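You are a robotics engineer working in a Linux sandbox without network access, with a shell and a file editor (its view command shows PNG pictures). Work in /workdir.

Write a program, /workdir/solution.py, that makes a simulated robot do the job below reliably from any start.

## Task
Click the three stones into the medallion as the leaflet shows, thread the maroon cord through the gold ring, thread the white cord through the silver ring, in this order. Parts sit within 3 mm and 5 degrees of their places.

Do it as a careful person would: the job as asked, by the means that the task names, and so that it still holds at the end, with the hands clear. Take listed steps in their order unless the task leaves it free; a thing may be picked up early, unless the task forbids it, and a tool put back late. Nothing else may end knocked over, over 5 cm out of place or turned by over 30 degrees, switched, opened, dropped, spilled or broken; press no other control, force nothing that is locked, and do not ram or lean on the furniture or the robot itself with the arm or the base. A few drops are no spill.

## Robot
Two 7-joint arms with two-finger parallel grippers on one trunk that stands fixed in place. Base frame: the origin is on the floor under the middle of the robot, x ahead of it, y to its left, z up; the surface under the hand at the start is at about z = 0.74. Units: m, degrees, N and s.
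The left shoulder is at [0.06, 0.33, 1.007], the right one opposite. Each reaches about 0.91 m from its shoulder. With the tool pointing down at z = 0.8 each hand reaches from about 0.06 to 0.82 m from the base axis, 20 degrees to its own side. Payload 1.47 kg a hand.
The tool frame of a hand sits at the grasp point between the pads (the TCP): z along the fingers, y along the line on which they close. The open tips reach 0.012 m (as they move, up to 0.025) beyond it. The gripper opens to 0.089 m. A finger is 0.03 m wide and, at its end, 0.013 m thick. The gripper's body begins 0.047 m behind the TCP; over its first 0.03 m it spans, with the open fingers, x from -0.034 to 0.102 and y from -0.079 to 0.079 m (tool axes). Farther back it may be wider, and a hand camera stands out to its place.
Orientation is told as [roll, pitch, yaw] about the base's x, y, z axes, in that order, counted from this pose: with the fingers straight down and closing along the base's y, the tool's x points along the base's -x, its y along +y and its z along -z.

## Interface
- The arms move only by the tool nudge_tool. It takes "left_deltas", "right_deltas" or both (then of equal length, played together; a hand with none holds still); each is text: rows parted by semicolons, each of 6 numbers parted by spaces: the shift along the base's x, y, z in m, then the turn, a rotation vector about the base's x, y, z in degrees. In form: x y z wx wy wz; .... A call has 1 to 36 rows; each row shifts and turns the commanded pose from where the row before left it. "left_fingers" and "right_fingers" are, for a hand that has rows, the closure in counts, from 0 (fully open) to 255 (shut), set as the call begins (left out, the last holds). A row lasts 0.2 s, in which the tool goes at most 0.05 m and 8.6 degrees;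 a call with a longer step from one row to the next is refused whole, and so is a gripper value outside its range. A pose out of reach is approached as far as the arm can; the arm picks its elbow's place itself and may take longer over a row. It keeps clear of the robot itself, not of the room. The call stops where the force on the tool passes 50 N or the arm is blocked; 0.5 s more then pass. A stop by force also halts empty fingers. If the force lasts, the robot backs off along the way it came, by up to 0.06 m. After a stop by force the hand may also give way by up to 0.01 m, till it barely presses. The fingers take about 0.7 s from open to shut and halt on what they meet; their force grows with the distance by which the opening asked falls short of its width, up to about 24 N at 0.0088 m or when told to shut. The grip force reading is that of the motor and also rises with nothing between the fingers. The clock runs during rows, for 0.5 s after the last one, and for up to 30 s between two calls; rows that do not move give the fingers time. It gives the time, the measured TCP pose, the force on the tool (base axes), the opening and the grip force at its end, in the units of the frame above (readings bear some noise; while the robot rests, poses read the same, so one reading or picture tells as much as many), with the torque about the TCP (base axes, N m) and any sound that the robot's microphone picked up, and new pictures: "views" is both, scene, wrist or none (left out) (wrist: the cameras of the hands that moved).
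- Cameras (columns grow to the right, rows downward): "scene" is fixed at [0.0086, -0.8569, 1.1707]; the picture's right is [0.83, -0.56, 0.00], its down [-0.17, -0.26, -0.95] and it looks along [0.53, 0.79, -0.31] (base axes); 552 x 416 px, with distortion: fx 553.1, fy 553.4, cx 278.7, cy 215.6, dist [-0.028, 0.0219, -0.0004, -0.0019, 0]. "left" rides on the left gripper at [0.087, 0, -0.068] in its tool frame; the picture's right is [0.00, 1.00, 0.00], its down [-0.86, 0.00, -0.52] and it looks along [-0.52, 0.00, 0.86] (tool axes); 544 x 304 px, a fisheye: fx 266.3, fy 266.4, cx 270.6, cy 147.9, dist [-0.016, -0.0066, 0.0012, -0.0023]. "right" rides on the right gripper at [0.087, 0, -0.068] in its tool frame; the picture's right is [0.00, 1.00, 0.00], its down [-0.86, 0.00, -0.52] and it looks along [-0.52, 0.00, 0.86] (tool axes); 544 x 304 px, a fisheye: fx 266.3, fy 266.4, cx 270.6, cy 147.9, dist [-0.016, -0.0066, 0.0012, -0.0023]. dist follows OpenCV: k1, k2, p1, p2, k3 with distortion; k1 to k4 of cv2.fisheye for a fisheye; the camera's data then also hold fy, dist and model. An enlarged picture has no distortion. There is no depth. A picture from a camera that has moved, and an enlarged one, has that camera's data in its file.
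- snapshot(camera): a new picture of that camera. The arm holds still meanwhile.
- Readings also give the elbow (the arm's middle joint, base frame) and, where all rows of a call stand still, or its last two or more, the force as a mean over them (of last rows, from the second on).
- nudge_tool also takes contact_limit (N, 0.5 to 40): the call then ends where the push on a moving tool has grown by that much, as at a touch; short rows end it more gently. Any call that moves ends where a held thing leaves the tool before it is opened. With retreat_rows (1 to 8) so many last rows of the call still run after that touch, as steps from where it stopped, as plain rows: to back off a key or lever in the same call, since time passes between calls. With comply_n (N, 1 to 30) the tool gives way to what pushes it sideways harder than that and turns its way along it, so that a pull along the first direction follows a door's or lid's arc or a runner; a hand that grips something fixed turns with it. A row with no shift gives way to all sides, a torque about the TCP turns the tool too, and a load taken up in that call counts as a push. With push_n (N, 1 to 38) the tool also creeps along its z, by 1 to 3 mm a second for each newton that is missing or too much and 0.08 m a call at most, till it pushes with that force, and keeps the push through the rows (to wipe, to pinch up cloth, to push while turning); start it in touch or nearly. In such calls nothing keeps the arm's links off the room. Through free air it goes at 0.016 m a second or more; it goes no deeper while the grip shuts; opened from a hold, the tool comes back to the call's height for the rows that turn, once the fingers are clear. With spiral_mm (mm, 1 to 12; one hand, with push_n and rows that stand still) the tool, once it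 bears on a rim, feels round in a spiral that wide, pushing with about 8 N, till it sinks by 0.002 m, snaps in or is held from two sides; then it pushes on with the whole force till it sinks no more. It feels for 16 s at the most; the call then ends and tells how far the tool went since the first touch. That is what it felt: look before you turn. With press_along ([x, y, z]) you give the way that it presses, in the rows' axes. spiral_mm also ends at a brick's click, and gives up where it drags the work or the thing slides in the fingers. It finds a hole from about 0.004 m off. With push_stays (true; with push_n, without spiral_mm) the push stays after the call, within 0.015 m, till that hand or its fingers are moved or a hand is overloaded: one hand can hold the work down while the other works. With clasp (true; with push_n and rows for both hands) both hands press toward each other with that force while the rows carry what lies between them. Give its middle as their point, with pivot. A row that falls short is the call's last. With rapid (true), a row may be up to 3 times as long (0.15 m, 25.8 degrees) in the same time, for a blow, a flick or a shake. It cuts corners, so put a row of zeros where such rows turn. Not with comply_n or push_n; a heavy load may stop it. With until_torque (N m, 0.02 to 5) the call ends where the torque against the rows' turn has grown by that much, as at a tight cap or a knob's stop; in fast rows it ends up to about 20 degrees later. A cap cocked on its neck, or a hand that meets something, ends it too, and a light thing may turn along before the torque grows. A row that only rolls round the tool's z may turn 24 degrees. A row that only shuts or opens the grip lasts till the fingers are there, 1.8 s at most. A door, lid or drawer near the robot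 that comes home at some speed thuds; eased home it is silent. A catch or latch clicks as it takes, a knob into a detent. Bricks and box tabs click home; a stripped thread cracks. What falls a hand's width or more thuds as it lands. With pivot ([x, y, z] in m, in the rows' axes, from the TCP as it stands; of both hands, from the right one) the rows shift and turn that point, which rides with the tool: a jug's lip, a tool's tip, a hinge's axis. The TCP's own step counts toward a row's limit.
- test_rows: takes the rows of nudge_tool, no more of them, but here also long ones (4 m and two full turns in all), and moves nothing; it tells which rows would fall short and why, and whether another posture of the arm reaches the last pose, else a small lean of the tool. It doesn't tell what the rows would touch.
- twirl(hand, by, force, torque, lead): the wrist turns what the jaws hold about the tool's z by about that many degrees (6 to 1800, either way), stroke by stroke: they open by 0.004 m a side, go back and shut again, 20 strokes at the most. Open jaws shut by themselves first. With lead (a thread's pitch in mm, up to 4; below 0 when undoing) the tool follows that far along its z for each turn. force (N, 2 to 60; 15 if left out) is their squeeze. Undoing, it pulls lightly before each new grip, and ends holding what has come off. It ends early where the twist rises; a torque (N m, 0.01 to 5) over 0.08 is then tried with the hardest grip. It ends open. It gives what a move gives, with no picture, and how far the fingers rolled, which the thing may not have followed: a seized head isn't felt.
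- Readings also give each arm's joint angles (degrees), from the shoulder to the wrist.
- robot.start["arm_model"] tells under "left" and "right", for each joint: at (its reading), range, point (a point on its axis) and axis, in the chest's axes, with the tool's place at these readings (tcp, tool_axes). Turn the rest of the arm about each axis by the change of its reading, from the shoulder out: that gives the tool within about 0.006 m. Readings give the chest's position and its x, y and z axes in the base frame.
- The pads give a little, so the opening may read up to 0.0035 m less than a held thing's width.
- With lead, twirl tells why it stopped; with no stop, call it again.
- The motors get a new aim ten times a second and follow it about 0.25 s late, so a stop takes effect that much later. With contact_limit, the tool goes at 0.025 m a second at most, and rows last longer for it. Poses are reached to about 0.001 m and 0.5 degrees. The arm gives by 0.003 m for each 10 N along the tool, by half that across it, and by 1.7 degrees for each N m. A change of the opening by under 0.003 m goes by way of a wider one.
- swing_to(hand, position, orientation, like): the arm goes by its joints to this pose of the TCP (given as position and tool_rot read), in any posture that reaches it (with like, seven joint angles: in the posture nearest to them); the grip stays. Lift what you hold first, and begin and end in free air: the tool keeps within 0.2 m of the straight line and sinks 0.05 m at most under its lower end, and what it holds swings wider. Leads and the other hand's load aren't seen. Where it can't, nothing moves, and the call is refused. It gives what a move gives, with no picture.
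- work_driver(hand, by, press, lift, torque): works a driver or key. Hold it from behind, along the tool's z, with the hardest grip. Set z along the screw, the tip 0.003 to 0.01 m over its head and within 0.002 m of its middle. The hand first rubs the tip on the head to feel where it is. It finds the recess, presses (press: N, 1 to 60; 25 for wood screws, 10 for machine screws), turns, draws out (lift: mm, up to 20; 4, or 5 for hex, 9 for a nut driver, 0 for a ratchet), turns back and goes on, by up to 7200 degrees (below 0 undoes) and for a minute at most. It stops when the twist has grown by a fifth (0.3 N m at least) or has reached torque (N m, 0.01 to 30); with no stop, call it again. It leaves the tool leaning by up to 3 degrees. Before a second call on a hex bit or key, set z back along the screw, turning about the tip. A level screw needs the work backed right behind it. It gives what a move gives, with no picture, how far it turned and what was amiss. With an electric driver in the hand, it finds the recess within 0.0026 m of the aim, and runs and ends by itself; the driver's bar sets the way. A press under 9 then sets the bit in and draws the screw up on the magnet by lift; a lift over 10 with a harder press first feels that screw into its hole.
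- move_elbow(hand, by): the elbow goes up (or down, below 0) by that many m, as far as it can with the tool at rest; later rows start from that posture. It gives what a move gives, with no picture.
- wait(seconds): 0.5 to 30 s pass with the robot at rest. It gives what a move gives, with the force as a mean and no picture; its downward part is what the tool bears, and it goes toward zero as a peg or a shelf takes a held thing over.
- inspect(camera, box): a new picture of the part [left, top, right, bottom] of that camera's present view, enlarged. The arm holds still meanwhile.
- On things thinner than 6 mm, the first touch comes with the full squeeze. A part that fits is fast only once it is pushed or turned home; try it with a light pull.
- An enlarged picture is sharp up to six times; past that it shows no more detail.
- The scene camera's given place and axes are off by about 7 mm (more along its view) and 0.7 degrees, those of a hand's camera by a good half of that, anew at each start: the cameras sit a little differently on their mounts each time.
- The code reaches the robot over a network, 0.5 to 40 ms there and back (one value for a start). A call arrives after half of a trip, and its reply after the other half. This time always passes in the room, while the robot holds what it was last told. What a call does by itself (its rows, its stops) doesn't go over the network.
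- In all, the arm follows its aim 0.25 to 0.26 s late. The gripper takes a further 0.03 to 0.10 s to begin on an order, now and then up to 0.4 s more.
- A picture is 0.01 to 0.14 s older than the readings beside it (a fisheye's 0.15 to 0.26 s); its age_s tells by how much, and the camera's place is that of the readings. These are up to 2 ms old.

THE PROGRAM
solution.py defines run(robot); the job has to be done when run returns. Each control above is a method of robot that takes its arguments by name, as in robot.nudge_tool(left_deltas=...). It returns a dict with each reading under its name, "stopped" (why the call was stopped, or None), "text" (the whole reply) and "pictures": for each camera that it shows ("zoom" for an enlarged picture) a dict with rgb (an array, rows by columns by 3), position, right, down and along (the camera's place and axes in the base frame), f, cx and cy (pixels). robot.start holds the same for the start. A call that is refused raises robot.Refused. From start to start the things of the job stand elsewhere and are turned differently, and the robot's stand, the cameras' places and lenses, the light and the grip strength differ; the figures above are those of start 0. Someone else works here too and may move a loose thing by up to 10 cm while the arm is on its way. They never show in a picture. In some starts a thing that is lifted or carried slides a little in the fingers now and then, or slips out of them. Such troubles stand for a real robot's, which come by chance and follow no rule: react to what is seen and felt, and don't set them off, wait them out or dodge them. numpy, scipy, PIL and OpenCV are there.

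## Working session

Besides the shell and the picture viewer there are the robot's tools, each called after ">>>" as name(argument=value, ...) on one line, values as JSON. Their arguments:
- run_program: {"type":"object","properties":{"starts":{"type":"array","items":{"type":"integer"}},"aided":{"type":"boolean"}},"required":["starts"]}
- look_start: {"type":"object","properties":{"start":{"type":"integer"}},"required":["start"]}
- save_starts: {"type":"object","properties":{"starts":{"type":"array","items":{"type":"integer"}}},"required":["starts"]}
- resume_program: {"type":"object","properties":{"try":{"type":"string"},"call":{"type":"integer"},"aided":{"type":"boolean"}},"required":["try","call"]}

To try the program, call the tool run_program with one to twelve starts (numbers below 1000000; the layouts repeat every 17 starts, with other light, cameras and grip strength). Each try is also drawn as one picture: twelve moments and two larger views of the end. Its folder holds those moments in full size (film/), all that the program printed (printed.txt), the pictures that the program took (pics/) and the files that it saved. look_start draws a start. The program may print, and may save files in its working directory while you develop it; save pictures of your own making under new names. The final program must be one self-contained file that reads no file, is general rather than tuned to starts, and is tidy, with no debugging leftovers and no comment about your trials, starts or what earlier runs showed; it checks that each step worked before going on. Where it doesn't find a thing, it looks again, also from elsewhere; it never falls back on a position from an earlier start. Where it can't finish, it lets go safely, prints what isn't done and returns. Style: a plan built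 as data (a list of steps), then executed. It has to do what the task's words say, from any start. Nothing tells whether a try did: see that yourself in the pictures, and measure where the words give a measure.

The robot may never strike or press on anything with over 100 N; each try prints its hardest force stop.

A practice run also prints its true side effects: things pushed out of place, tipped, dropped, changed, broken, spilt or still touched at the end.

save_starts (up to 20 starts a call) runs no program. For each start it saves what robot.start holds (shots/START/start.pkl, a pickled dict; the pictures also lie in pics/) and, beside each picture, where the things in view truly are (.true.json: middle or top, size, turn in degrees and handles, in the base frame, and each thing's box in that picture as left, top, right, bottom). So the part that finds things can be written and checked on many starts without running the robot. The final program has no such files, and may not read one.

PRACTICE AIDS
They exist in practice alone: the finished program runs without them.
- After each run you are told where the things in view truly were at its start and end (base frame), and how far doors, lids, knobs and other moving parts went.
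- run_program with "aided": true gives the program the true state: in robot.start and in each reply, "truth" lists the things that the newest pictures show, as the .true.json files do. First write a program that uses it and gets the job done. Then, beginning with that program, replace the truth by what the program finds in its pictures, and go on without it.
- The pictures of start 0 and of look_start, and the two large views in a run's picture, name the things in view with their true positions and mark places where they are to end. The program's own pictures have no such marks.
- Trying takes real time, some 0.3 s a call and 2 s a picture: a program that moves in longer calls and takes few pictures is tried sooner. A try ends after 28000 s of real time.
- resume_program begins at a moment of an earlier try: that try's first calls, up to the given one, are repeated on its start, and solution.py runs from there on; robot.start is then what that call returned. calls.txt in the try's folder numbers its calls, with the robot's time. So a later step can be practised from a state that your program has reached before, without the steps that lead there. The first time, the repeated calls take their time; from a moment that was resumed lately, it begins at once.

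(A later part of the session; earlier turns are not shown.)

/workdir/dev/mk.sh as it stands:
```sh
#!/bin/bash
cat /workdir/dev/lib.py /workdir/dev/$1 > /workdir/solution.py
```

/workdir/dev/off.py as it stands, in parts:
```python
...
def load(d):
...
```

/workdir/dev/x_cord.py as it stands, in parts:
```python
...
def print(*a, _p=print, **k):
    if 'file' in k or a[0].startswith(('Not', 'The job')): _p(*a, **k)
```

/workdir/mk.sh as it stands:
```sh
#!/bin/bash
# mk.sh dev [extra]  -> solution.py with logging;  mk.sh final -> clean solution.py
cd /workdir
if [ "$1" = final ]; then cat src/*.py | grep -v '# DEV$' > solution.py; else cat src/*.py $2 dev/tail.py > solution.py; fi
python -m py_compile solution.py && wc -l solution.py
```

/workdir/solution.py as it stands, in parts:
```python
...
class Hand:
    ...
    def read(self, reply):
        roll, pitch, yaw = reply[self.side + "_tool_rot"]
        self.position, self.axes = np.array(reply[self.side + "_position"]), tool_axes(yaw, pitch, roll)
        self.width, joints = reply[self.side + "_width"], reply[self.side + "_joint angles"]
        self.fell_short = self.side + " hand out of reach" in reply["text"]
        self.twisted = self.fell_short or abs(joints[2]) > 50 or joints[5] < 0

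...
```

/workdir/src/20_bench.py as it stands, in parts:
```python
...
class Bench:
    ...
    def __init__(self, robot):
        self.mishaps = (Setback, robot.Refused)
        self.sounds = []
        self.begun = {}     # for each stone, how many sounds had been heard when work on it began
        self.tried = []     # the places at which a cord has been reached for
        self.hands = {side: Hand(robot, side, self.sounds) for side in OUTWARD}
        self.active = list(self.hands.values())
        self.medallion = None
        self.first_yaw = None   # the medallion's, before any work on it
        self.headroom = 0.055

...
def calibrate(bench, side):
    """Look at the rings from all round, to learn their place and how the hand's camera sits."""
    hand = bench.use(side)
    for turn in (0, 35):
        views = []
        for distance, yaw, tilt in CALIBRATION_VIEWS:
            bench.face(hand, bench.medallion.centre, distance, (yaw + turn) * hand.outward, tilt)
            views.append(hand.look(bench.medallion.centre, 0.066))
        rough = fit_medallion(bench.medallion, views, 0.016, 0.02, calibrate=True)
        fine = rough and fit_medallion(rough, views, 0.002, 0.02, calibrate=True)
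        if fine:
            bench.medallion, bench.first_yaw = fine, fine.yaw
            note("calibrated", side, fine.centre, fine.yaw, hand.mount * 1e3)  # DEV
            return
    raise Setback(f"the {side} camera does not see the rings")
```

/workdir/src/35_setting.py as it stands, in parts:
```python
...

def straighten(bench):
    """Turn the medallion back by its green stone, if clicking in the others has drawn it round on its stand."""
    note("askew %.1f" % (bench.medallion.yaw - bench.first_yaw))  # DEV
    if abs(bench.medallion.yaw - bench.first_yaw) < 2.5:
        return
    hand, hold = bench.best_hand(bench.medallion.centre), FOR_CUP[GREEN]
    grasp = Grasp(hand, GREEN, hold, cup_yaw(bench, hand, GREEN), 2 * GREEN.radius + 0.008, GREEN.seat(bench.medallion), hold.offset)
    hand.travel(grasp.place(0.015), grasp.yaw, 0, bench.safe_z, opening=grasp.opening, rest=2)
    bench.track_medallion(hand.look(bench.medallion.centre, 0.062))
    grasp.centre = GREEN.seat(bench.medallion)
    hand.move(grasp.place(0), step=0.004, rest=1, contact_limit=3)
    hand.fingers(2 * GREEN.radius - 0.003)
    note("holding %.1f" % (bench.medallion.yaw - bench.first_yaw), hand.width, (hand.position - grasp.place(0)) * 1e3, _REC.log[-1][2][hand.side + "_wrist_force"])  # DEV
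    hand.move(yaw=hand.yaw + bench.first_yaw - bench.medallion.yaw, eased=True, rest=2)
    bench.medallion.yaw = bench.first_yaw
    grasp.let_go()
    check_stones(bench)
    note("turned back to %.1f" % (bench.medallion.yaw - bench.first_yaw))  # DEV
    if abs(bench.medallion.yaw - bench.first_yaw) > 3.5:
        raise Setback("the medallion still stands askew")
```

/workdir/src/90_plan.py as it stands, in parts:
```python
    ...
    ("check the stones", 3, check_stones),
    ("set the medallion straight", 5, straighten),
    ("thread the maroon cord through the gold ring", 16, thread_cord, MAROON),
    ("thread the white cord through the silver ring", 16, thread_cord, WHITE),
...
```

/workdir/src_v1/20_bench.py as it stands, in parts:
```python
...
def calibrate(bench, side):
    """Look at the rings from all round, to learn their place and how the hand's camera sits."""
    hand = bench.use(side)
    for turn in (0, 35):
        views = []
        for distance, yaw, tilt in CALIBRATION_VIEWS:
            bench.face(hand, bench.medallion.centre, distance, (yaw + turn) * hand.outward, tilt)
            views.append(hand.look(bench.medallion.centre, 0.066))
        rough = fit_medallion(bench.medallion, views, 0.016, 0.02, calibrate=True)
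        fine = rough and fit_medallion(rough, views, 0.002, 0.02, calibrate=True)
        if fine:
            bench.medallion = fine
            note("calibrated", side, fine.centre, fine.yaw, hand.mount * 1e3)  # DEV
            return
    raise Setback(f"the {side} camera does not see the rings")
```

```bash
cd /workdir && cat > /tmp/q.py <<'E'
import pickle,sys,numpy as np
log=pickle.load(open(sys.argv[1]+'/log.pkl','rb'))
for i,(n,k,r) in enumerate(log):
    t=r.get('truth')
    h=[l for l in r['text'].splitlines() if l.startswith('heard')] if 'text' in r else []
    if h: print(i,n,h)
    if t:
        print(i,n,' | '.join('%s %s %s t%s'%(v['name'][:6],v['centre'],v.get('yaw'),v.get('tilt')) for v in t if 'stone' in v['name'] or 'medal' in v['name']))
E
python /tmp/q.py runs/040_start122 | cut -c1-250 | head -60; echo; python /tmp/q.py runs/039_start119 | cut -c1-250 | head -4
```

```text
0 start green  [0.396, 0.005, 0.82] 70.0 t0 | red st [0.376, 0.004, 0.822] -124.0 t0 | blue s [0.416, 0.006, 0.82] 6.0 t0 | gold m [0.396, 0.005, 0.821] -87.0 t0
1 wait green  [0.396, 0.005, 0.82] 70.0 t0 | red st [0.376, 0.004, 0.822] -124.0 t0 | blue s [0.416, 0.006, 0.82] 6.0 t0 | gold m [0.396, 0.005, 0.821] -87.0 t0
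2 snapshot green  [0.396, 0.005, 0.82] 70.0 t0 | red st [0.376, 0.004, 0.822] -124.0 t0 | blue s [0.416, 0.006, 0.82] 6.0 t0 | gold m [0.396, 0.005, 0.821] -87.0 t0
3 snapshot green  [0.396, 0.005, 0.82] 70.0 t0 | red st [0.376, 0.004, 0.822] -124.0 t0 | blue s [0.416, 0.006, 0.82] 6.0 t0 | gold m [0.396, 0.005, 0.821] -87.0 t0
4 nudge_tool green  [0.396, 0.005, 0.82] 70.0 t0 | red st [0.376, 0.004, 0.822] -124.0 t0 | blue s [0.416, 0.006, 0.82] 6.0 t0 | gold m [0.396, 0.005, 0.821] -87.0 t0
5 swing_to green  [0.396, 0.005, 0.82] 70.0 t0 | red st [0.376, 0.004, 0.822] -124.0 t0 | blue s [0.416, 0.006, 0.82] 6.0 t0
6 swing_to green  [0.396, 0.005, 0.82] 70.0 t0 | red st [0.376, 0.004, 0.822] -124.0 t0 | blue s [0.416, 0.006, 0.82] 6.0 t0 | gold m [0.396, 0.005, 0.821] -87.0 t0
7 test_rows green  [0.396, 0.005, 0.82] 70.0 t0 | red st [0.376, 0.004, 0.822] -124.0 t0 | blue s [0.416, 0.006, 0.82] 6.0 t0 | gold m [0.396, 0.005, 0.821] -87.0 t0
8 nudge_tool green  [0.396, 0.005, 0.82] 70.0 t0 | red st [0.376, 0.004, 0.822] -124.0 t0 | blue s [0.416, 0.006, 0.82] 6.0 t0 | gold m [0.396, 0.005, 0.821] -87.0 t0 | medall [0.791, -0.001, 0.873] -90.0 t0
9 snapshot green  [0.396, 0.005, 0.82] 70.0 t0 | red st [0.376, 0.004, 0.822] -124.0 t0 | blue s [0.416, 0.006, 0.82] 6.0 t0 | gold m [0.396, 0.005, 0.821] -87.0 t0 | medall [0.791, -0.001, 0.873] -90.0 t0
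10 test_rows green  [0.396, 0.005, 0.82] 70.0 t0 | red st [0.376, 0.004, 0.822] -124.0 t0 | blue s [0.416, 0.006, 0.82] 6.0 t0 | gold m [0.396, 0.005, 0.821] -87.0 t0 | medall [0.791, -0.001, 0.873] -90.0 t0
11 nudge_tool green  [0.396, 0.005, 0.82] 70.0 t0 | red st [0.376, 0.004, 0.822] -124.0 t0 | blue s [0.416, 0.006, 0.82] 6.0 t0 | gold m [0.396, 0.005, 0.821] -87.0 t0
12 inspect green  [0.396, 0.005, 0.82] 70.0 t0 | red st [0.376, 0.004, 0.822] -124.0 t0 | blue s [0.416, 0.006, 0.82] 6.0 t0 | gold m [0.396, 0.005, 0.821] -87.0 t0
13 test_rows green  [0.396, 0.005, 0.82] 70.0 t0 | red st [0.376, 0.004, 0.822] -124.0 t0 | blue s [0.416, 0.006, 0.82] 6.0 t0 | gold m [0.396, 0.005, 0.821] -87.0 t0
14 nudge_tool green  [0.396, 0.005, 0.82] 70.0 t0 | red st [0.376, 0.004, 0.822] -124.0 t0 | blue s [0.416, 0.006, 0.82] 6.0 t0 | gold m [0.396, 0.005, 0.821] -87.0 t0
15 inspect green  [0.396, 0.005, 0.82] 70.0 t0 | red st [0.376, 0.004, 0.822] -124.0 t0 | blue s [0.416, 0.006, 0.82] 6.0 t0 | gold m [0.396, 0.005, 0.821] -87.0 t0
16 test_rows green  [0.396, 0.005, 0.82] 70.0 t0 | red st [0.376, 0.004, 0.822] -124.0 t0 | blue s [0.416, 0.006, 0.82] 6.0 t0 | gold m [0.396, 0.005, 0.821] -87.0 t0
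17 nudge_tool green  [0.396, 0.005, 0.82] 70.0 t0 | red st [0.376, 0.004, 0.822] -124.0 t0 | blue s [0.416, 0.006, 0.82] 6.0 t0 | gold m [0.396, 0.005, 0.821] -87.0 t0
18 inspect green  [0.396, 0.005, 0.82] 70.0 t0 | red st [0.376, 0.004, 0.822] -124.0 t0 | blue s [0.416, 0.006, 0.82] 6.0 t0 | gold m [0.396, 0.005, 0.821] -87.0 t0
19 test_rows green  [0.396, 0.005, 0.82] 70.0 t0 | red st [0.376, 0.004, 0.822] -124.0 t0 | blue s [0.416, 0.006, 0.82] 6.0 t0 | gold m [0.396, 0.005, 0.821] -87.0 t0
20 nudge_tool green  [0.396, 0.005, 0.82] 70.0 t0 | red st [0.376, 0.004, 0.822] -124.0 t0 | blue s [0.416, 0.006, 0.82] 6.0 t0 | gold m [0.396, 0.005, 0.821] -87.0 t0
21 inspect green  [0.396, 0.005, 0.82] 70.0 t0 | red st [0.376, 0.004, 0.822] -124.0 t0 | blue s [0.416, 0.006, 0.82] 6.0 t0 | gold m [0.396, 0.005, 0.821] -87.0 t0
22 test_rows green  [0.396, 0.005, 0.82] 70.0 t0 | red st [0.376, 0.004, 0.822] -124.0 t0 | blue s [0.416, 0.006, 0.82] 6.0 t0 | gold m [0.396, 0.005, 0.821] -87.0 t0
23 nudge_tool green  [0.396, 0.005, 0.82] 70.0 t0 | red st [0.376, 0.004, 0.822] -124.0 t0 | blue s [0.416, 0.006, 0.82] 6.0 t0 | gold m [0.396, 0.005, 0.821] -87.0 t0
24 inspect green  [0.396, 0.005, 0.82] 70.0 t0 | red st [0.376, 0.004, 0.822] -124.0 t0 | blue s [0.416, 0.006, 0.82] 6.0 t0 | gold m [0.396, 0.005, 0.821] -87.0 t0
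25 test_rows green  [0.396, 0.005, 0.82] 70.0 t0 | red st [0.376, 0.004, 0.822] -124.0 t0 | blue s [0.416, 0.006, 0.82] 6.0 t0 | gold m [0.396, 0.005, 0.821] -87.0 t0
26 nudge_tool green  [0.396, 0.005, 0.82] 70.0 t0 | red st [0.376, 0.004, 0.822] -124.0 t0 | blue s [0.416, 0.006, 0.82] 6.0 t0 | gold m [0.396, 0.005, 0.821] -87.0 t0
27 inspect green  [0.396, 0.005, 0.82] 70.0 t0 | red st [0.376, 0.004, 0.822] -124.0 t0 | blue s [0.416, 0.006, 0.82] 6.0 t0 | gold m [0.396, 0.005, 0.821] -87.0 t0
28 nudge_tool green  [0.396, 0.005, 0.82] 70.0 t0 | red st [0.376, 0.004, 0.822] -124.0 t0 | blue s [0.416, 0.006, 0.82] 6.0 t0 | gold m [0.396, 0.005, 0.821] -87.0 t0
29 swing_to green  [0.396, 0.005, 0.82] 70.0 t0 | red st [0.376, 0.004, 0.822] -124.0 t0 | blue s [0.416, 0.006, 0.82] 6.0 t0
30 swing_to green  [0.396, 0.005, 0.82] 70.0 t0 | red st [0.376, 0.004, 0.822] -124.0 t0 | blue s [0.416, 0.006, 0.82] 6.0 t0 | gold m [0.396, 0.005, 0.821] -87.0 t0
31 test_rows green  [0.396, 0.005, 0.82] 70.0 t0 | red st [0.376, 0.004, 0.822] -124.0 t0 | blue s [0.416, 0.006, 0.82] 6.0 t0 | gold m [0.396, 0.005, 0.821] -87.0 t0
32 nudge_tool green  [0.396, 0.005, 0.82] 70.0 t0 | red st [0.376, 0.004, 0.822] -124.0 t0 | blue s [0.416, 0.006, 0.82] 6.0 t0 | gold m [0.396, 0.005, 0.821] -87.0 t0
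33 inspect green  [0.396, 0.005, 0.82] 70.0 t0 | red st [0.376, 0.004, 0.822] -124.0 t0 | blue s [0.416, 0.006, 0.82] 6.0 t0 | gold m [0.396, 0.005, 0.821] -87.0 t0
34 test_rows green  [0.396, 0.005, 0.82] 70.0 t0 | red st [0.376, 0.004, 0.822] -124.0 t0 | blue s [0.416, 0.006, 0.82] 6.0 t0 | gold m [0.396, 0.005, 0.821] -87.0 t0
35 nudge_tool green  [0.396, 0.005, 0.82] 70.0 t0 | red st [0.376, 0.004, 0.822] -124.0 t0 | blue s [0.416, 0.006, 0.82] 6.0 t0 | gold m [0.396, 0.005, 0.821] -87.0 t0
36 inspect green  [0.396, 0.005, 0.82] 70.0 t0 | red st [0.376, 0.004, 0.822] -124.0 t0 | blue s [0.416, 0.006, 0.82] 6.0 t0 | gold m [0.396, 0.005, 0.821] -87.0 t0
37 test_rows green  [0.396, 0.005, 0.82] 70.0 t0 | red st [0.376, 0.004, 0.822] -124.0 t0 | blue s [0.416, 0.006, 0.82] 6.0 t0 | gold m [0.396, 0.005, 0.821] -87.0 t0
38 nudge_tool green  [0.396, 0.005, 0.82] 70.0 t0 | red st [0.376, 0.004, 0.822] -124.0 t0 | blue s [0.416, 0.006, 0.82] 6.0 t0 | gold m [0.396, 0.005, 0.821] -87.0 t0
39 inspect green  [0.396, 0.005, 0.82] 70.0 t0 | red st [0.376, 0.004, 0.822] -124.0 t0 | blue s [0.416, 0.006, 0.82] 6.0 t0 | gold m [0.396, 0.005, 0.821] -87.0 t0
40 test_rows green  [0.396, 0.005, 0.82] 70.0 t0 | red st [0.376, 0.004, 0.822] -124.0 t0 | blue s [0.416, 0.006, 0.82] 6.0 t0 | gold m [0.396, 0.005, 0.821] -87.0 t0
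41 nudge_tool green  [0.396, 0.005, 0.82] 70.0 t0 | red st [0.376, 0.004, 0.822] -124.0 t0 | blue s [0.416, 0.006, 0.82] 6.0 t0 | gold m [0.396, 0.005, 0.821] -87.0 t0
42 inspect green  [0.396, 0.005, 0.82] 70.0 t0 | red st [0.376, 0.004, 0.822] -124.0 t0 | blue s [0.416, 0.006, 0.82] 6.0 t0 | gold m [0.396, 0.005, 0.821] -87.0 t0
43 test_rows green  [0.396, 0.005, 0.82] 70.0 t0 | red st [0.376, 0.004, 0.822] -124.0 t0 | blue s [0.416, 0.006, 0.82] 6.0 t0 | gold m [0.396, 0.005, 0.821] -87.0 t0
44 nudge_tool green  [0.396, 0.005, 0.82] 70.0 t0 | red st [0.376, 0.004, 0.822] -124.0 t0 | blue s [0.416, 0.006, 0.82] 6.0 t0 | gold m [0.396, 0.005, 0.821] -87.0 t0
45 inspect green  [0.396, 0.005, 0.82] 70.0 t0 | red st [0.376, 0.004, 0.822] -124.0 t0 | blue s [0.416, 0.006, 0.82] 6.0 t0 | gold m [0.396, 0.005, 0.821] -87.0 t0
46 test_rows green  [0.396, 0.005, 0.82] 70.0 t0 | red st [0.376, 0.004, 0.822] -124.0 t0 | blue s [0.416, 0.006, 0.82] 6.0 t0 | gold m [0.396, 0.005, 0.821] -87.0 t0
47 nudge_tool green  [0.396, 0.005, 0.82] 70.0 t0 | red st [0.376, 0.004, 0.822] -124.0 t0 | blue s [0.416, 0.006, 0.82] 6.0 t0 | gold m [0.396, 0.005, 0.821] -87.0 t0
48 inspect green  [0.396, 0.005, 0.82] 70.0 t0 | red st [0.376, 0.004, 0.822] -124.0 t0 | blue s [0.416, 0.006, 0.82] 6.0 t0 | gold m [0.396, 0.005, 0.821] -87.0 t0
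49 test_rows green  [0.396, 0.005, 0.82] 70.0 t0 | red st [0.376, 0.004, 0.822] -124.0 t0 | blue s [0.416, 0.006, 0.82] 6.0 t0 | gold m [0.396, 0.005, 0.821] -87.0 t0
50 nudge_tool green  [0.396, 0.005, 0.82] 70.0 t0 | red st [0.376, 0.004, 0.822] -124.0 t0 | blue s [0.416, 0.006, 0.82] 6.0 t0 | gold m [0.396, 0.005, 0.821] -87.0 t0
51 inspect green  [0.396, 0.005, 0.82] 70.0 t0 | red st [0.376, 0.004, 0.822] -124.0 t0 | blue s [0.416, 0.006, 0.82] 6.0 t0 | gold m [0.396, 0.005, 0.821] -87.0 t0
52 test_rows green  [0.396, 0.005, 0.82] 70.0 t0 | red st [0.376, 0.004, 0.822] -124.0 t0 | blue s [0.416, 0.006, 0.82] 6.0 t0 | gold m [0.396, 0.005, 0.821] -87.0 t0
53 nudge_tool green  [0.396, 0.005, 0.82] 70.0 t0 | red st [0.376, 0.004, 0.822] -124.0 t0 | blue s [0.416, 0.006, 0.82] 6.0 t0 | gold m [0.396, 0.005, 0.821] -87.0 t0
54 inspect green  [0.396, 0.005, 0.82] 70.0 t0 | red st [0.376, 0.004, 0.822] -124.0 t0 | blue s [0.416, 0.006, 0.82] 6.0 t0 | gold m [0.396, 0.005, 0.821] -87.0 t0
55 test_rows green  [0.396, 0.005, 0.82] 70.0 t0 | red st [0.376, 0.004, 0.822] -124.0 t0 | blue s [0.416, 0.006, 0.82] 6.0 t0 | gold m [0.396, 0.005, 0.821] -87.0 t0
56 nudge_tool green  [0.396, 0.005, 0.82] 70.0 t0 | red st [0.376, 0.004, 0.822] -124.0 t0 | blue s [0.416, 0.006, 0.82] 6.0 t0 | gold m [0.396, 0.005, 0.821] -87.0 t0
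57 inspect green  [0.396, 0.005, 0.82] 70.0 t0 | red st [0.376, 0.004, 0.822] -124.0 t0 | blue s [0.416, 0.006, 0.82] 6.0 t0 | gold m [0.396, 0.005, 0.821] -87.0 t0
58 nudge_tool green  [0.396, 0.005, 0.82] 70.0 t0 | red st [0.376, 0.004, 0.822] -124.0 t0 | blue s [0.416, 0.006, 0.82] 6.0 t0 | gold m [0.396, 0.005, 0.821] -87.0 t0
59 inspect green  [0.396, 0.005, 0.82] 70.0 t0 | red st [0.376, 0.004, 0.822] -124.0 t0 | blue s [0.416, 0.006, 0.82] 6.0 t0 | gold m [0.396, 0.005, 0.821] -87.0 t0

0 start green  [0.395, -0.145, 0.82] 131.0 t0 | red st [0.375, -0.144, 0.82] 39.0 t0 | blue s [0.414, -0.147, 0.82] 9.0 t0 | gold m [0.395, -0.145, 0.821] -94.0 t0
1 wait green  [0.395, -0.145, 0.82] 131.0 t0 | red st [0.375, -0.144, 0.82] 39.0 t0 | blue s [0.414, -0.147, 0.82] 9.0 t0 | gold m [0.395, -0.145, 0.821] -94.0 t0
2 snapshot green  [0.395, -0.145, 0.82] 131.0 t0 | red st [0.375, -0.144, 0.82] 39.0 t0 | blue s [0.414, -0.147, 0.82] 9.0 t0 | gold m [0.395, -0.145, 0.821] -94.0 t0
3 snapshot green  [0.395, -0.145, 0.82] 131.0 t0 | red st [0.375, -0.144, 0.82] 39.0 t0 | blue s [0.414, -0.147, 0.82] 9.0 t0 | gold m [0.395, -0.145, 0.821] -94.0 t0
```

```bash
cd /workdir && cat > /tmp/q.py <<'E'
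import pickle,sys,numpy as np
log=pickle.load(open(sys.argv[1]+'/log.pkl','rb'))
last={}
for i,(n,k,r) in enumerate(log):
    t=r.get('truth')
    h=[l for l in r['text'].splitlines() if l.startswith('heard')] if 'text' in r else []
    if h: print(i,n,h)
    if t:
        now={v['name'][:6]:(v['centre'],v.get('yaw'),v.get('tilt')) for v in t if 'stone' in v['name'] or 'gold m' in v['name']}
        ch={a:b for a,b in now.items() if last.get(a)!=b}
        last.update(now)
        if ch: print(i,n,ch, r.get('left_tool_rot'), r.get('right_tool_rot'))
E
python /tmp/q.py runs/040_start122 | cut -c1-300; echo; python /tmp/q.py runs/039_start119 | cut -c1-300; cat runs/039_start119/notes.txt; cat src/30_stones.py
```

```text
0 start {'green ': ([0.396, 0.005, 0.82], 70.0, 0), 'red st': ([0.376, 0.004, 0.822], -124.0, 0), 'blue s': ([0.416, 0.006, 0.82], 6.0, 0), 'gold m': ([0.396, 0.005, 0.821], -87.0, 0)} [-0.2, -17.2, -94.8] [0.2, 0.2, -90.0]
61 nudge_tool {'green ': ([0.395, 0.004, 0.82], 72.0, 0), 'red st': ([0.375, 0.002, 0.822], -123.0, 0), 'blue s': ([0.415, 0.006, 0.82], 9.0, 0), 'gold m': ([0.395, 0.004, 0.821], -84.0, 0)} [-0.1, 0.0, -177.2] [0.0, -0.1, -89.9]
62 nudge_tool {'green ': ([0.395, 0.004, 0.82], 70.0, 0), 'red st': ([0.375, 0.002, 0.822], -124.0, 0), 'blue s': ([0.415, 0.006, 0.82], 8.0, 0), 'gold m': ([0.395, 0.004, 0.821], -85.0, 0)} [-0.1, 0.1, -179.2] [0.0, -0.1, -89.9]
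80 nudge_tool {'green ': ([0.395, 0.004, 0.82], 71.0, 0), 'red st': ([0.375, 0.001, 0.822], -123.0, 0), 'blue s': ([0.415, 0.006, 0.82], 9.0, 0), 'gold m': ([0.395, 0.004, 0.821], -84.0, 0)} [-0.2, -0.2, -175.6] [0.0, -0.1, -89.9]
81 nudge_tool {'green ': ([0.395, 0.004, 0.82], 68.0, 0), 'red st': ([0.375, 0.001, 0.822], -124.0, 0)} [-0.1, -0.3, -179.4] [0.0, -0.1, -89.9]
82 nudge_tool {'red st': ([0.375, 0.002, 0.822], -123.0, 0)} [-0.1, -0.3, -179.4] [0.0, -0.1, -89.9]
100 nudge_tool {'green ': ([0.395, 0.004, 0.82], 63.0, 0), 'red st': ([0.375, 0.003, 0.822], -126.0, 0), 'blue s': ([0.415, 0.005, 0.82], 6.0, 0), 'gold m': ([0.395, 0.004, 0.821], -87.0, 0)} [-0.2, 0.1, -179.1] [0.0, -0.1, -89.9]

0 start {'green ': ([0.395, -0.145, 0.82], 131.0, 0), 'red st': ([0.375, -0.144, 0.82], 39.0, 0), 'blue s': ([0.414, -0.147, 0.82], 9.0, 0), 'gold m': ([0.395, -0.145, 0.821], -94.0, 0)} [-0.2, 0.0, 90.0] [0.4, -17.0, 95.0]
64 nudge_tool {'green ': ([0.395, -0.146, 0.82], 129.0, 0), 'red st': ([0.375, -0.144, 0.82], 37.0, 0), 'blue s': ([0.415, -0.148, 0.82], 7.0, 0), 'gold m': ([0.395, -0.146, 0.821], -96.0, 0)} [0.1, -0.3, 90.2] [0.1, 0.1, 176.2]
65 nudge_tool {'green ': ([0.394, -0.145, 0.82], 134.0, 0), 'red st': ([0.374, -0.144, 0.82], 42.0, 0), 'blue s': ([0.414, -0.145, 0.82], 12.0, 0), 'gold m': ([0.394, -0.145, 0.821], -91.0, 0)} [0.1, -0.3, 90.2] [0.1, 0.1, -179.1]
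[12] done find the medallion
[27] calibrated right [ 0.3934 -0.1454  0.8203] -3.9797239408568013 [-1.7031 -2.1876  3.4156  2.491   5.7737  1.5301]
[27] done calibrate the right camera
[45] calibrated left [ 0.3952 -0.1456  0.8206] -3.972591344744447 [ 1.2009 -0.4494  1.0799  0.5189 -0.7352 -0.1046]
[45] done calibrate the left camera
[45] done zero
[60] seen green [-2.1   0.15  0.5 ] [0.95 0.95 0.9  0.92]
[60] seen red [-21.75   1.5    0.5 ] [0.95 0.93 0.9  0.89]
[60] seen blue [17.3571 -0.8571  0.4286] [1.   1.   0.98 0.99]
[60] done check the stones
[60] askew -3.8
[64] holding -4.7 0.0195 [ 0.6325 -0.4476  0.7275] [-0.1, 0.6, 0.3]
[79] seen green [-0.6   0.75  0.8 ] [0.92 0.9  0.95 0.95]
[79] seen red [-20.25   0.75   0.5 ] [0.89 0.9  0.94 0.95]
[79] seen blue [19.0909  0.2727  0.6364] [0.99 0.98 1.   1.  ]
[79] turned back to -1.3
[79] done set the medallion straight


# ---------------------------------------------------------------------------------------------
# Seeing the stones

STONE_WALL, STONE_HEIGHT = 0.0077, 0.011    # a stone is a cylinder with a shallow dome
OUTLINE_NORMALS = heading(np.arange(0, 360, 10))[:, :2]
BOARD_SPOTS = [(-0.08, 0), (-0.06, -0.18), (-0.06, 0.18), (0.08, -0.12), (0.08, 0.12)]


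@dataclass(frozen=True)
class Stone:
    name: str
    radius: float
    cup_x: float    # its cup's place along the medallion

    def signal(self, picture):
        """About one on this stone and zero on the board."""
        if self.name == "red":
            value = -picture.green / 0.8
        elif self.name == "green":
            value = picture.green / 0.8 - np.maximum(picture.blue - picture.green - 0.5, 0)
        else:
            value = (picture.blue - 1.5 * np.maximum(picture.green - 0.3 * picture.blue, 0)) / 1.5
        return np.clip(value, 0, 1.5)

    def body(self, centre, axis=UP):
        """Points that span the stone, whose axis points to its dome."""
        across = unit(np.cross(axis, [0.36, 0.48, 0.8]))
        angles = np.radians(np.arange(0, 360, 7.5))[:, None]
        rim = self.radius * (np.cos(angles) * across + np.sin(angles) * np.cross(axis, across))
        dome = [(share, STONE_HEIGHT - (STONE_HEIGHT - STONE_WALL) * share ** 3) for share in (1, 0.85, 0.65, 0.35)]
        return np.concatenate([centre + share * rim + (height - STONE_HEIGHT / 2) * axis for share, height in [(1, 0), *dome]])

    def seat(self, medallion):
        """The place of the stone's middle once it is clicked in."""
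        return medallion.point([self.cup_x, 0, CUP_FLOOR + STONE_HEIGHT / 2])


# As on the leaflet: seen from above with the gold ring to the left, red is nearest and blue farthest.
GREEN, RED, BLUE = Stone("green", 0.010, 0.0), Stone("red", 0.0065, -0.0197), Stone("blue", 0.0065, 0.0197)
STONES = (GREEN, RED, BLUE)


@dataclass
class Lie:
    """How a stone lies. Its axis is known only where it rests on the board in plain sight."""

    stone: Stone
    centre: np.ndarray
    axis: np.ndarray | None
    neighbours: dict


def extents(pixels):
    """How far a set of pixels reaches in each direction."""
    return (pixels @ OUTLINE_NORMALS.T).max(axis=0)


def stone_outline(view, stone, near):
    """The pixels of the stone's outline in a close view, or None if it is not about there."""
    scale, expected = view.scale(near), view.project(near)
    mask = cv2.morphologyEx((stone.signal(view) > 0.22).astype(np.uint8), cv2.MORPH_CLOSE, disc(0.0008 * scale))
    mask = cv2.morphologyEx(binary_fill_holes(mask).astype(np.uint8), cv2.MORPH_OPEN, disc(0.0028 * scale))
    full = np.pi * (stone.radius * scale) ** 2
    outlines = [contour[:, 0] for contour in cv2.findContours(mask, cv2.RETR_EXTERNAL, cv2.CHAIN_APPROX_NONE)[0]
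                if 0.45 * full < cv2.contourArea(contour) < 1.9 * full
                and np.linalg.norm(contour[:, 0].mean(axis=0) - expected) < 0.02 * scale]
    return min(outlines, key=lambda outline: np.linalg.norm(outline.mean(axis=0) - expected), default=None)


def fit_outline(view, outline, stone, centre, axis):
    """The middle of a stone that lies with this axis at the height of the guess, and the fit's miss."""
    seen, scale = extents(outline), view.scale(centre)

    def misses(state):
        return (extents(view.project(stone.body(centre + [*state[:2], 0], axis))) - seen) / scale + state[2]

    fit = least_squares(misses, np.zeros(3), x_scale=0.001, loss="soft_l1", f_scale=0.0003)
    return centre + [*fit.x[:2], 0], np.sqrt(np.mean(fit.fun ** 2))


def glint(view, stone, centre):
    """How strongly a light is mirrored in a standing stone's top. Its dome glints, its flat foot does not."""
    top = [(x, y, STONE_WALL - STONE_HEIGHT / 2) for x, y in product(np.linspace(-0.7, 0.7, 29) * stone.radius, repeat=2)
           if np.hypot(x, y) < 0.7 * stone.radius]
    white = view.sample(view.rgb.min(axis=2) + 15.0, view.project(centre + top))
    return np.log(white.max() / np.median(white))


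def fit_rest(views, medallion, stone, near):
    """The middle and the axis of a stone that stands, is upside down or lies on its side; else the guess and None."""
    outlines = {view: stone_outline(view, stone, near) for view in views if not medallion.covers(view, stone.body(near)).any()}
    views = [view for view, outline in outlines.items() if outline is not None]
    if near[2] > medallion.board_z + 0.014 or len(views) < 2:
        return near, None

    def fit(axis):
        guess = np.array([*near[:2], medallion.board_z + (STONE_HEIGHT / 2 if axis[2] else stone.radius)])
        centres, misses = zip(*(fit_outline(view, outlines[view], stone, guess, axis) for view in views))
        return np.median(misses), centres, axis

    miss, centres, axis = min(map(fit, (UP, *heading(np.arange(0, 360, 10)))), key=lambda option: option[0])
    note("rest", stone.name, len(views), "up %.2f best %.2f" % (fit(UP)[0] * 1e3, miss * 1e3), axis.round(2), np.round([glint(view, stone, centre) for view, centre in zip(views, centres)], 1))  # DEV
    if axis[2] and np.mean([glint(view, stone, centre) for view, centre in zip(views, centres)]) < 0.5:
        miss, centres, axis = fit(-UP)
    return (np.median(centres, axis=0), axis) if miss < 0.0005 else (near, None)


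def survey(bench, around, reach):
    """Views of a place from all round, and the middle of each stone on which they agree."""
    hand, views = bench.best_hand(around), []
    for yaw in sorted((25, 105, 185, 265), reverse=abs(hand.yaw) > 145):
        bench.face(hand, around, 0.24, yaw * hand.outward, CLEAR_SIGHT - 35)
        views.append(hand.look(around, reach + 0.005))
    steps = np.arange(-reach, reach, 0.0015)
    heights = np.add.outer([bench.medallion.board_z, bench.medallion.centre[2] + CUP_FLOOR], np.arange(STONE_HEIGHT / 2, 0.02, 0.001))
    grid = np.stack(np.meshgrid(around[0] + steps, around[1] + steps, heights.ravel()), -1).reshape(-1, 3)
    pixels, found = [view.project(grid) for view in views], {}
    for stone in STONES:
        kernel = disc(0.85 * stone.radius * views[0].scale(around)).astype(np.float32)
        covers = [cv2.filter2D(np.clip(2.5 * stone.signal(view) - 1.1, 0, 1), -1, kernel / kernel.sum()) for view in views]
        votes = np.array([View.sample(cover, at) for cover, at in zip(covers, pixels)])
        total = votes.sum(axis=0)
        if np.sort(votes[:, total.argmax()])[-2] > 0.5:
            found[stone] = grid[total > total.max() - 0.1].mean(axis=0)
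            note("seen", stone.name, (found[stone] - bench.medallion.centre) * 1e3, votes[:, total.argmax()].round(2))  # DEV
    return views, found


def survey_medallion(bench):
    """The middle of each stone that is on the medallion or beneath it."""
    views, found = survey(bench, bench.medallion.centre - RING_HEIGHT / 2 * UP, 0.075)
    bench.track_medallion(*views)
    return found


def spot_stone(bench, stone, x, y):
    """The stone's rough middle from a wide view of the board, or None."""
    medallion = bench.medallion
    spot = medallion.centre + [x, y, STONE_HEIGHT / 2 - RING_HEIGHT]
    hand = bench.use(bench.active[0].side) if y == 0 else bench.best_hand(spot)
    bench.face(hand, spot, 0.36, 180 * hand.outward)
    view = hand.snapshot()
    plan = Plan(view, [*medallion.centre[:2], spot[2]], (0.25, 0.45), 0.0015)
    radius = np.hypot(*np.mgrid[-14:15, -14:15]) * plan.pitch - stone.radius
    on, off = radius < -0.002, abs(radius - 0.007) < 0.002
    score = cv2.filter2D(stone.signal(plan), -1, on / on.sum() - 2 * off / off.sum())
    _, best, _, cell = cv2.minMaxLoc(score * plan.board * ~medallion.covers(view, plan.points))
    note("spot", stone.name, round(best, 2), plan.point(cell))  # DEV
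    return plan.point(cell) if best > 0.3 else None


def rough_places(bench, stone):
    """Where the stone shows, or None, for one place after another that is searched."""
    yield spot_stone(bench, stone, *BOARD_SPOTS[0])
    yield survey_medallion(bench).get(stone)
    for spot in BOARD_SPOTS[1:]:
        yield spot_stone(bench, stone, *spot)


def find_stone(bench, stone):
    """Search for the stone, and look at it from all round. Returns how it lies."""
    for rough in rough_places(bench, stone):
        views, found = ([], {}) if rough is None else survey(bench, rough, 0.045)
        if stone in found:
            return Lie(stone, *fit_rest(views, bench.medallion, stone, found.pop(stone)), found)
    raise Setback(f"the {stone.name} stone was not found")


def measure_slide(hand, stone, centre):
    """How far a held stone has moved from this place, across the line of sight; zero if unclear."""
    view = hand.look(centre, 0.02)
    expected, scale = view.project(stone.body(centre)), view.scale(centre)
    left, right = (expected[:, 0].mean() + np.array([-0.3, 0.3]) * stone.radius * scale).astype(int)
    covered = np.clip(view.blue - 0.2 + np.abs(view.green), 0, 0.3)[:, left:right].mean(axis=1) / 0.3
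    shifts, gaps = np.arange(-0.007, 0.007, 0.0001), np.array([-0.0012, -0.0006, -0.0002, 0.0002, 0.0006, 0.0012])
    score = sum(np.interp(edge + (shifts[:, None] + gaps) * scale, np.arange(len(covered)), covered) @ np.sign(gaps) * inward
                for edge, inward in ((expected[:, 1].min(), 1), (expected[:, 1].max(), -1)))
    slide = shifts[score > score.max() - 0.2].mean() * view.camera()[1][1] @ hand.axes
    note("held", stone.name, slide * 1e3, "score %.1f" % score.max())  # DEV
    return slide * [1, 0, 1] * (score.max() > 2.5)
```

```bash
cd /workdir && python - <<'E'
import re
p='src/35_setting.py'; s=open(p).read(); i=s.index('\n\ndef straighten(bench):'); open(p,'w').write(s[:i])
p='src/90_plan.py'; s=open(p).read(); open(p,'w').write(s.replace('    ("set the medallion straight", 5, straighten),\n',''))
p='src/20_bench.py'; s=open(p).read()
s=s.replace("        self.first_yaw = None   # the medallion's, before any work on it\n",'').replace('bench.medallion, bench.first_yaw = fine, fine.yaw','bench.medallion = fine')
open(p,'w').write(s)
E
./mk.sh final; diff solution.py solution_036.py.bak && echo IDENTICAL; diff solution.py runs/038_start126/solution.py && echo SAME_AS_TESTED; ls shots | sort -n | tr '\n' ' '; ls shots/0 shots/0/pics; python - <<'E'
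import json,glob
for s in range(17):
    for f in sorted(glob.glob(f'/workdir/shots/{s}/**/*scene*.true.json',recursive=True)):
        t=json.load(open(f)); t=t if isinstance(t,list) else t.get('things',t)
        print(s,[(v['name'],v.get('centre'),v.get('yaw')) for v in t if 'medal' in v['name']], [v.get('box') for v in t if 'leaf' in v['name']])
E
```

```text
1377 solution.py
IDENTICAL
SAME_AS_TESTED
0 1 2 3 4 5 6 7 8 9 10 11 12 13 14 15 16 shots/0:
pics
start.pkl

shots/0/pics:
000_left.json
000_left.png
000_left.true.json
000_right.json
000_right.png
000_right.true.json
000_scene.json
000_scene.png
000_scene.true.json
0 [('gold medallion', [0.395, -0.145, 0.821], -90.0)] []
1 [('gold medallion', [0.395, -0.095, 0.821], -90.0)] []
2 [('gold medallion', [0.395, 0.005, 0.821], -90.0)] []
3 [('gold medallion', [0.395, 0.005, 0.821], -90.0), ('medallion leaflet', [0.791, -0.001, 0.873], -90.0)] [[314, 29, 551, 292]]
4 [('gold medallion', [0.395, -0.045, 0.821], -90.0)] []
5 [('gold medallion', [0.395, 0.005, 0.821], -90.0)] []
6 [('gold medallion', [0.445, -0.045, 0.821], -90.0)] []
7 [('gold medallion', [0.445, 0.005, 0.821], -90.0)] []
8 [('gold medallion', [0.395, 0.055, 0.821], -90.0)] []
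9 [('gold medallion', [0.445, -0.095, 0.821], -90.0)] []
10 [('gold medallion', [0.395, -0.045, 0.821], -90.0)] []
11 [('gold medallion', [0.395, 0.055, 0.821], -90.0)] []
12 [('gold medallion', [0.445, -0.095, 0.821], -90.0)] []
13 [('gold medallion', [0.445, 0.005, 0.821], -90.0)] []
14 [('gold medallion', [0.395, 0.055, 0.821], -90.0)] []
15 [('gold medallion', [0.445, 0.005, 0.821], -90.0)] []
16 [('gold medallion', [0.395, -0.145, 0.821], -90.0)] []
```

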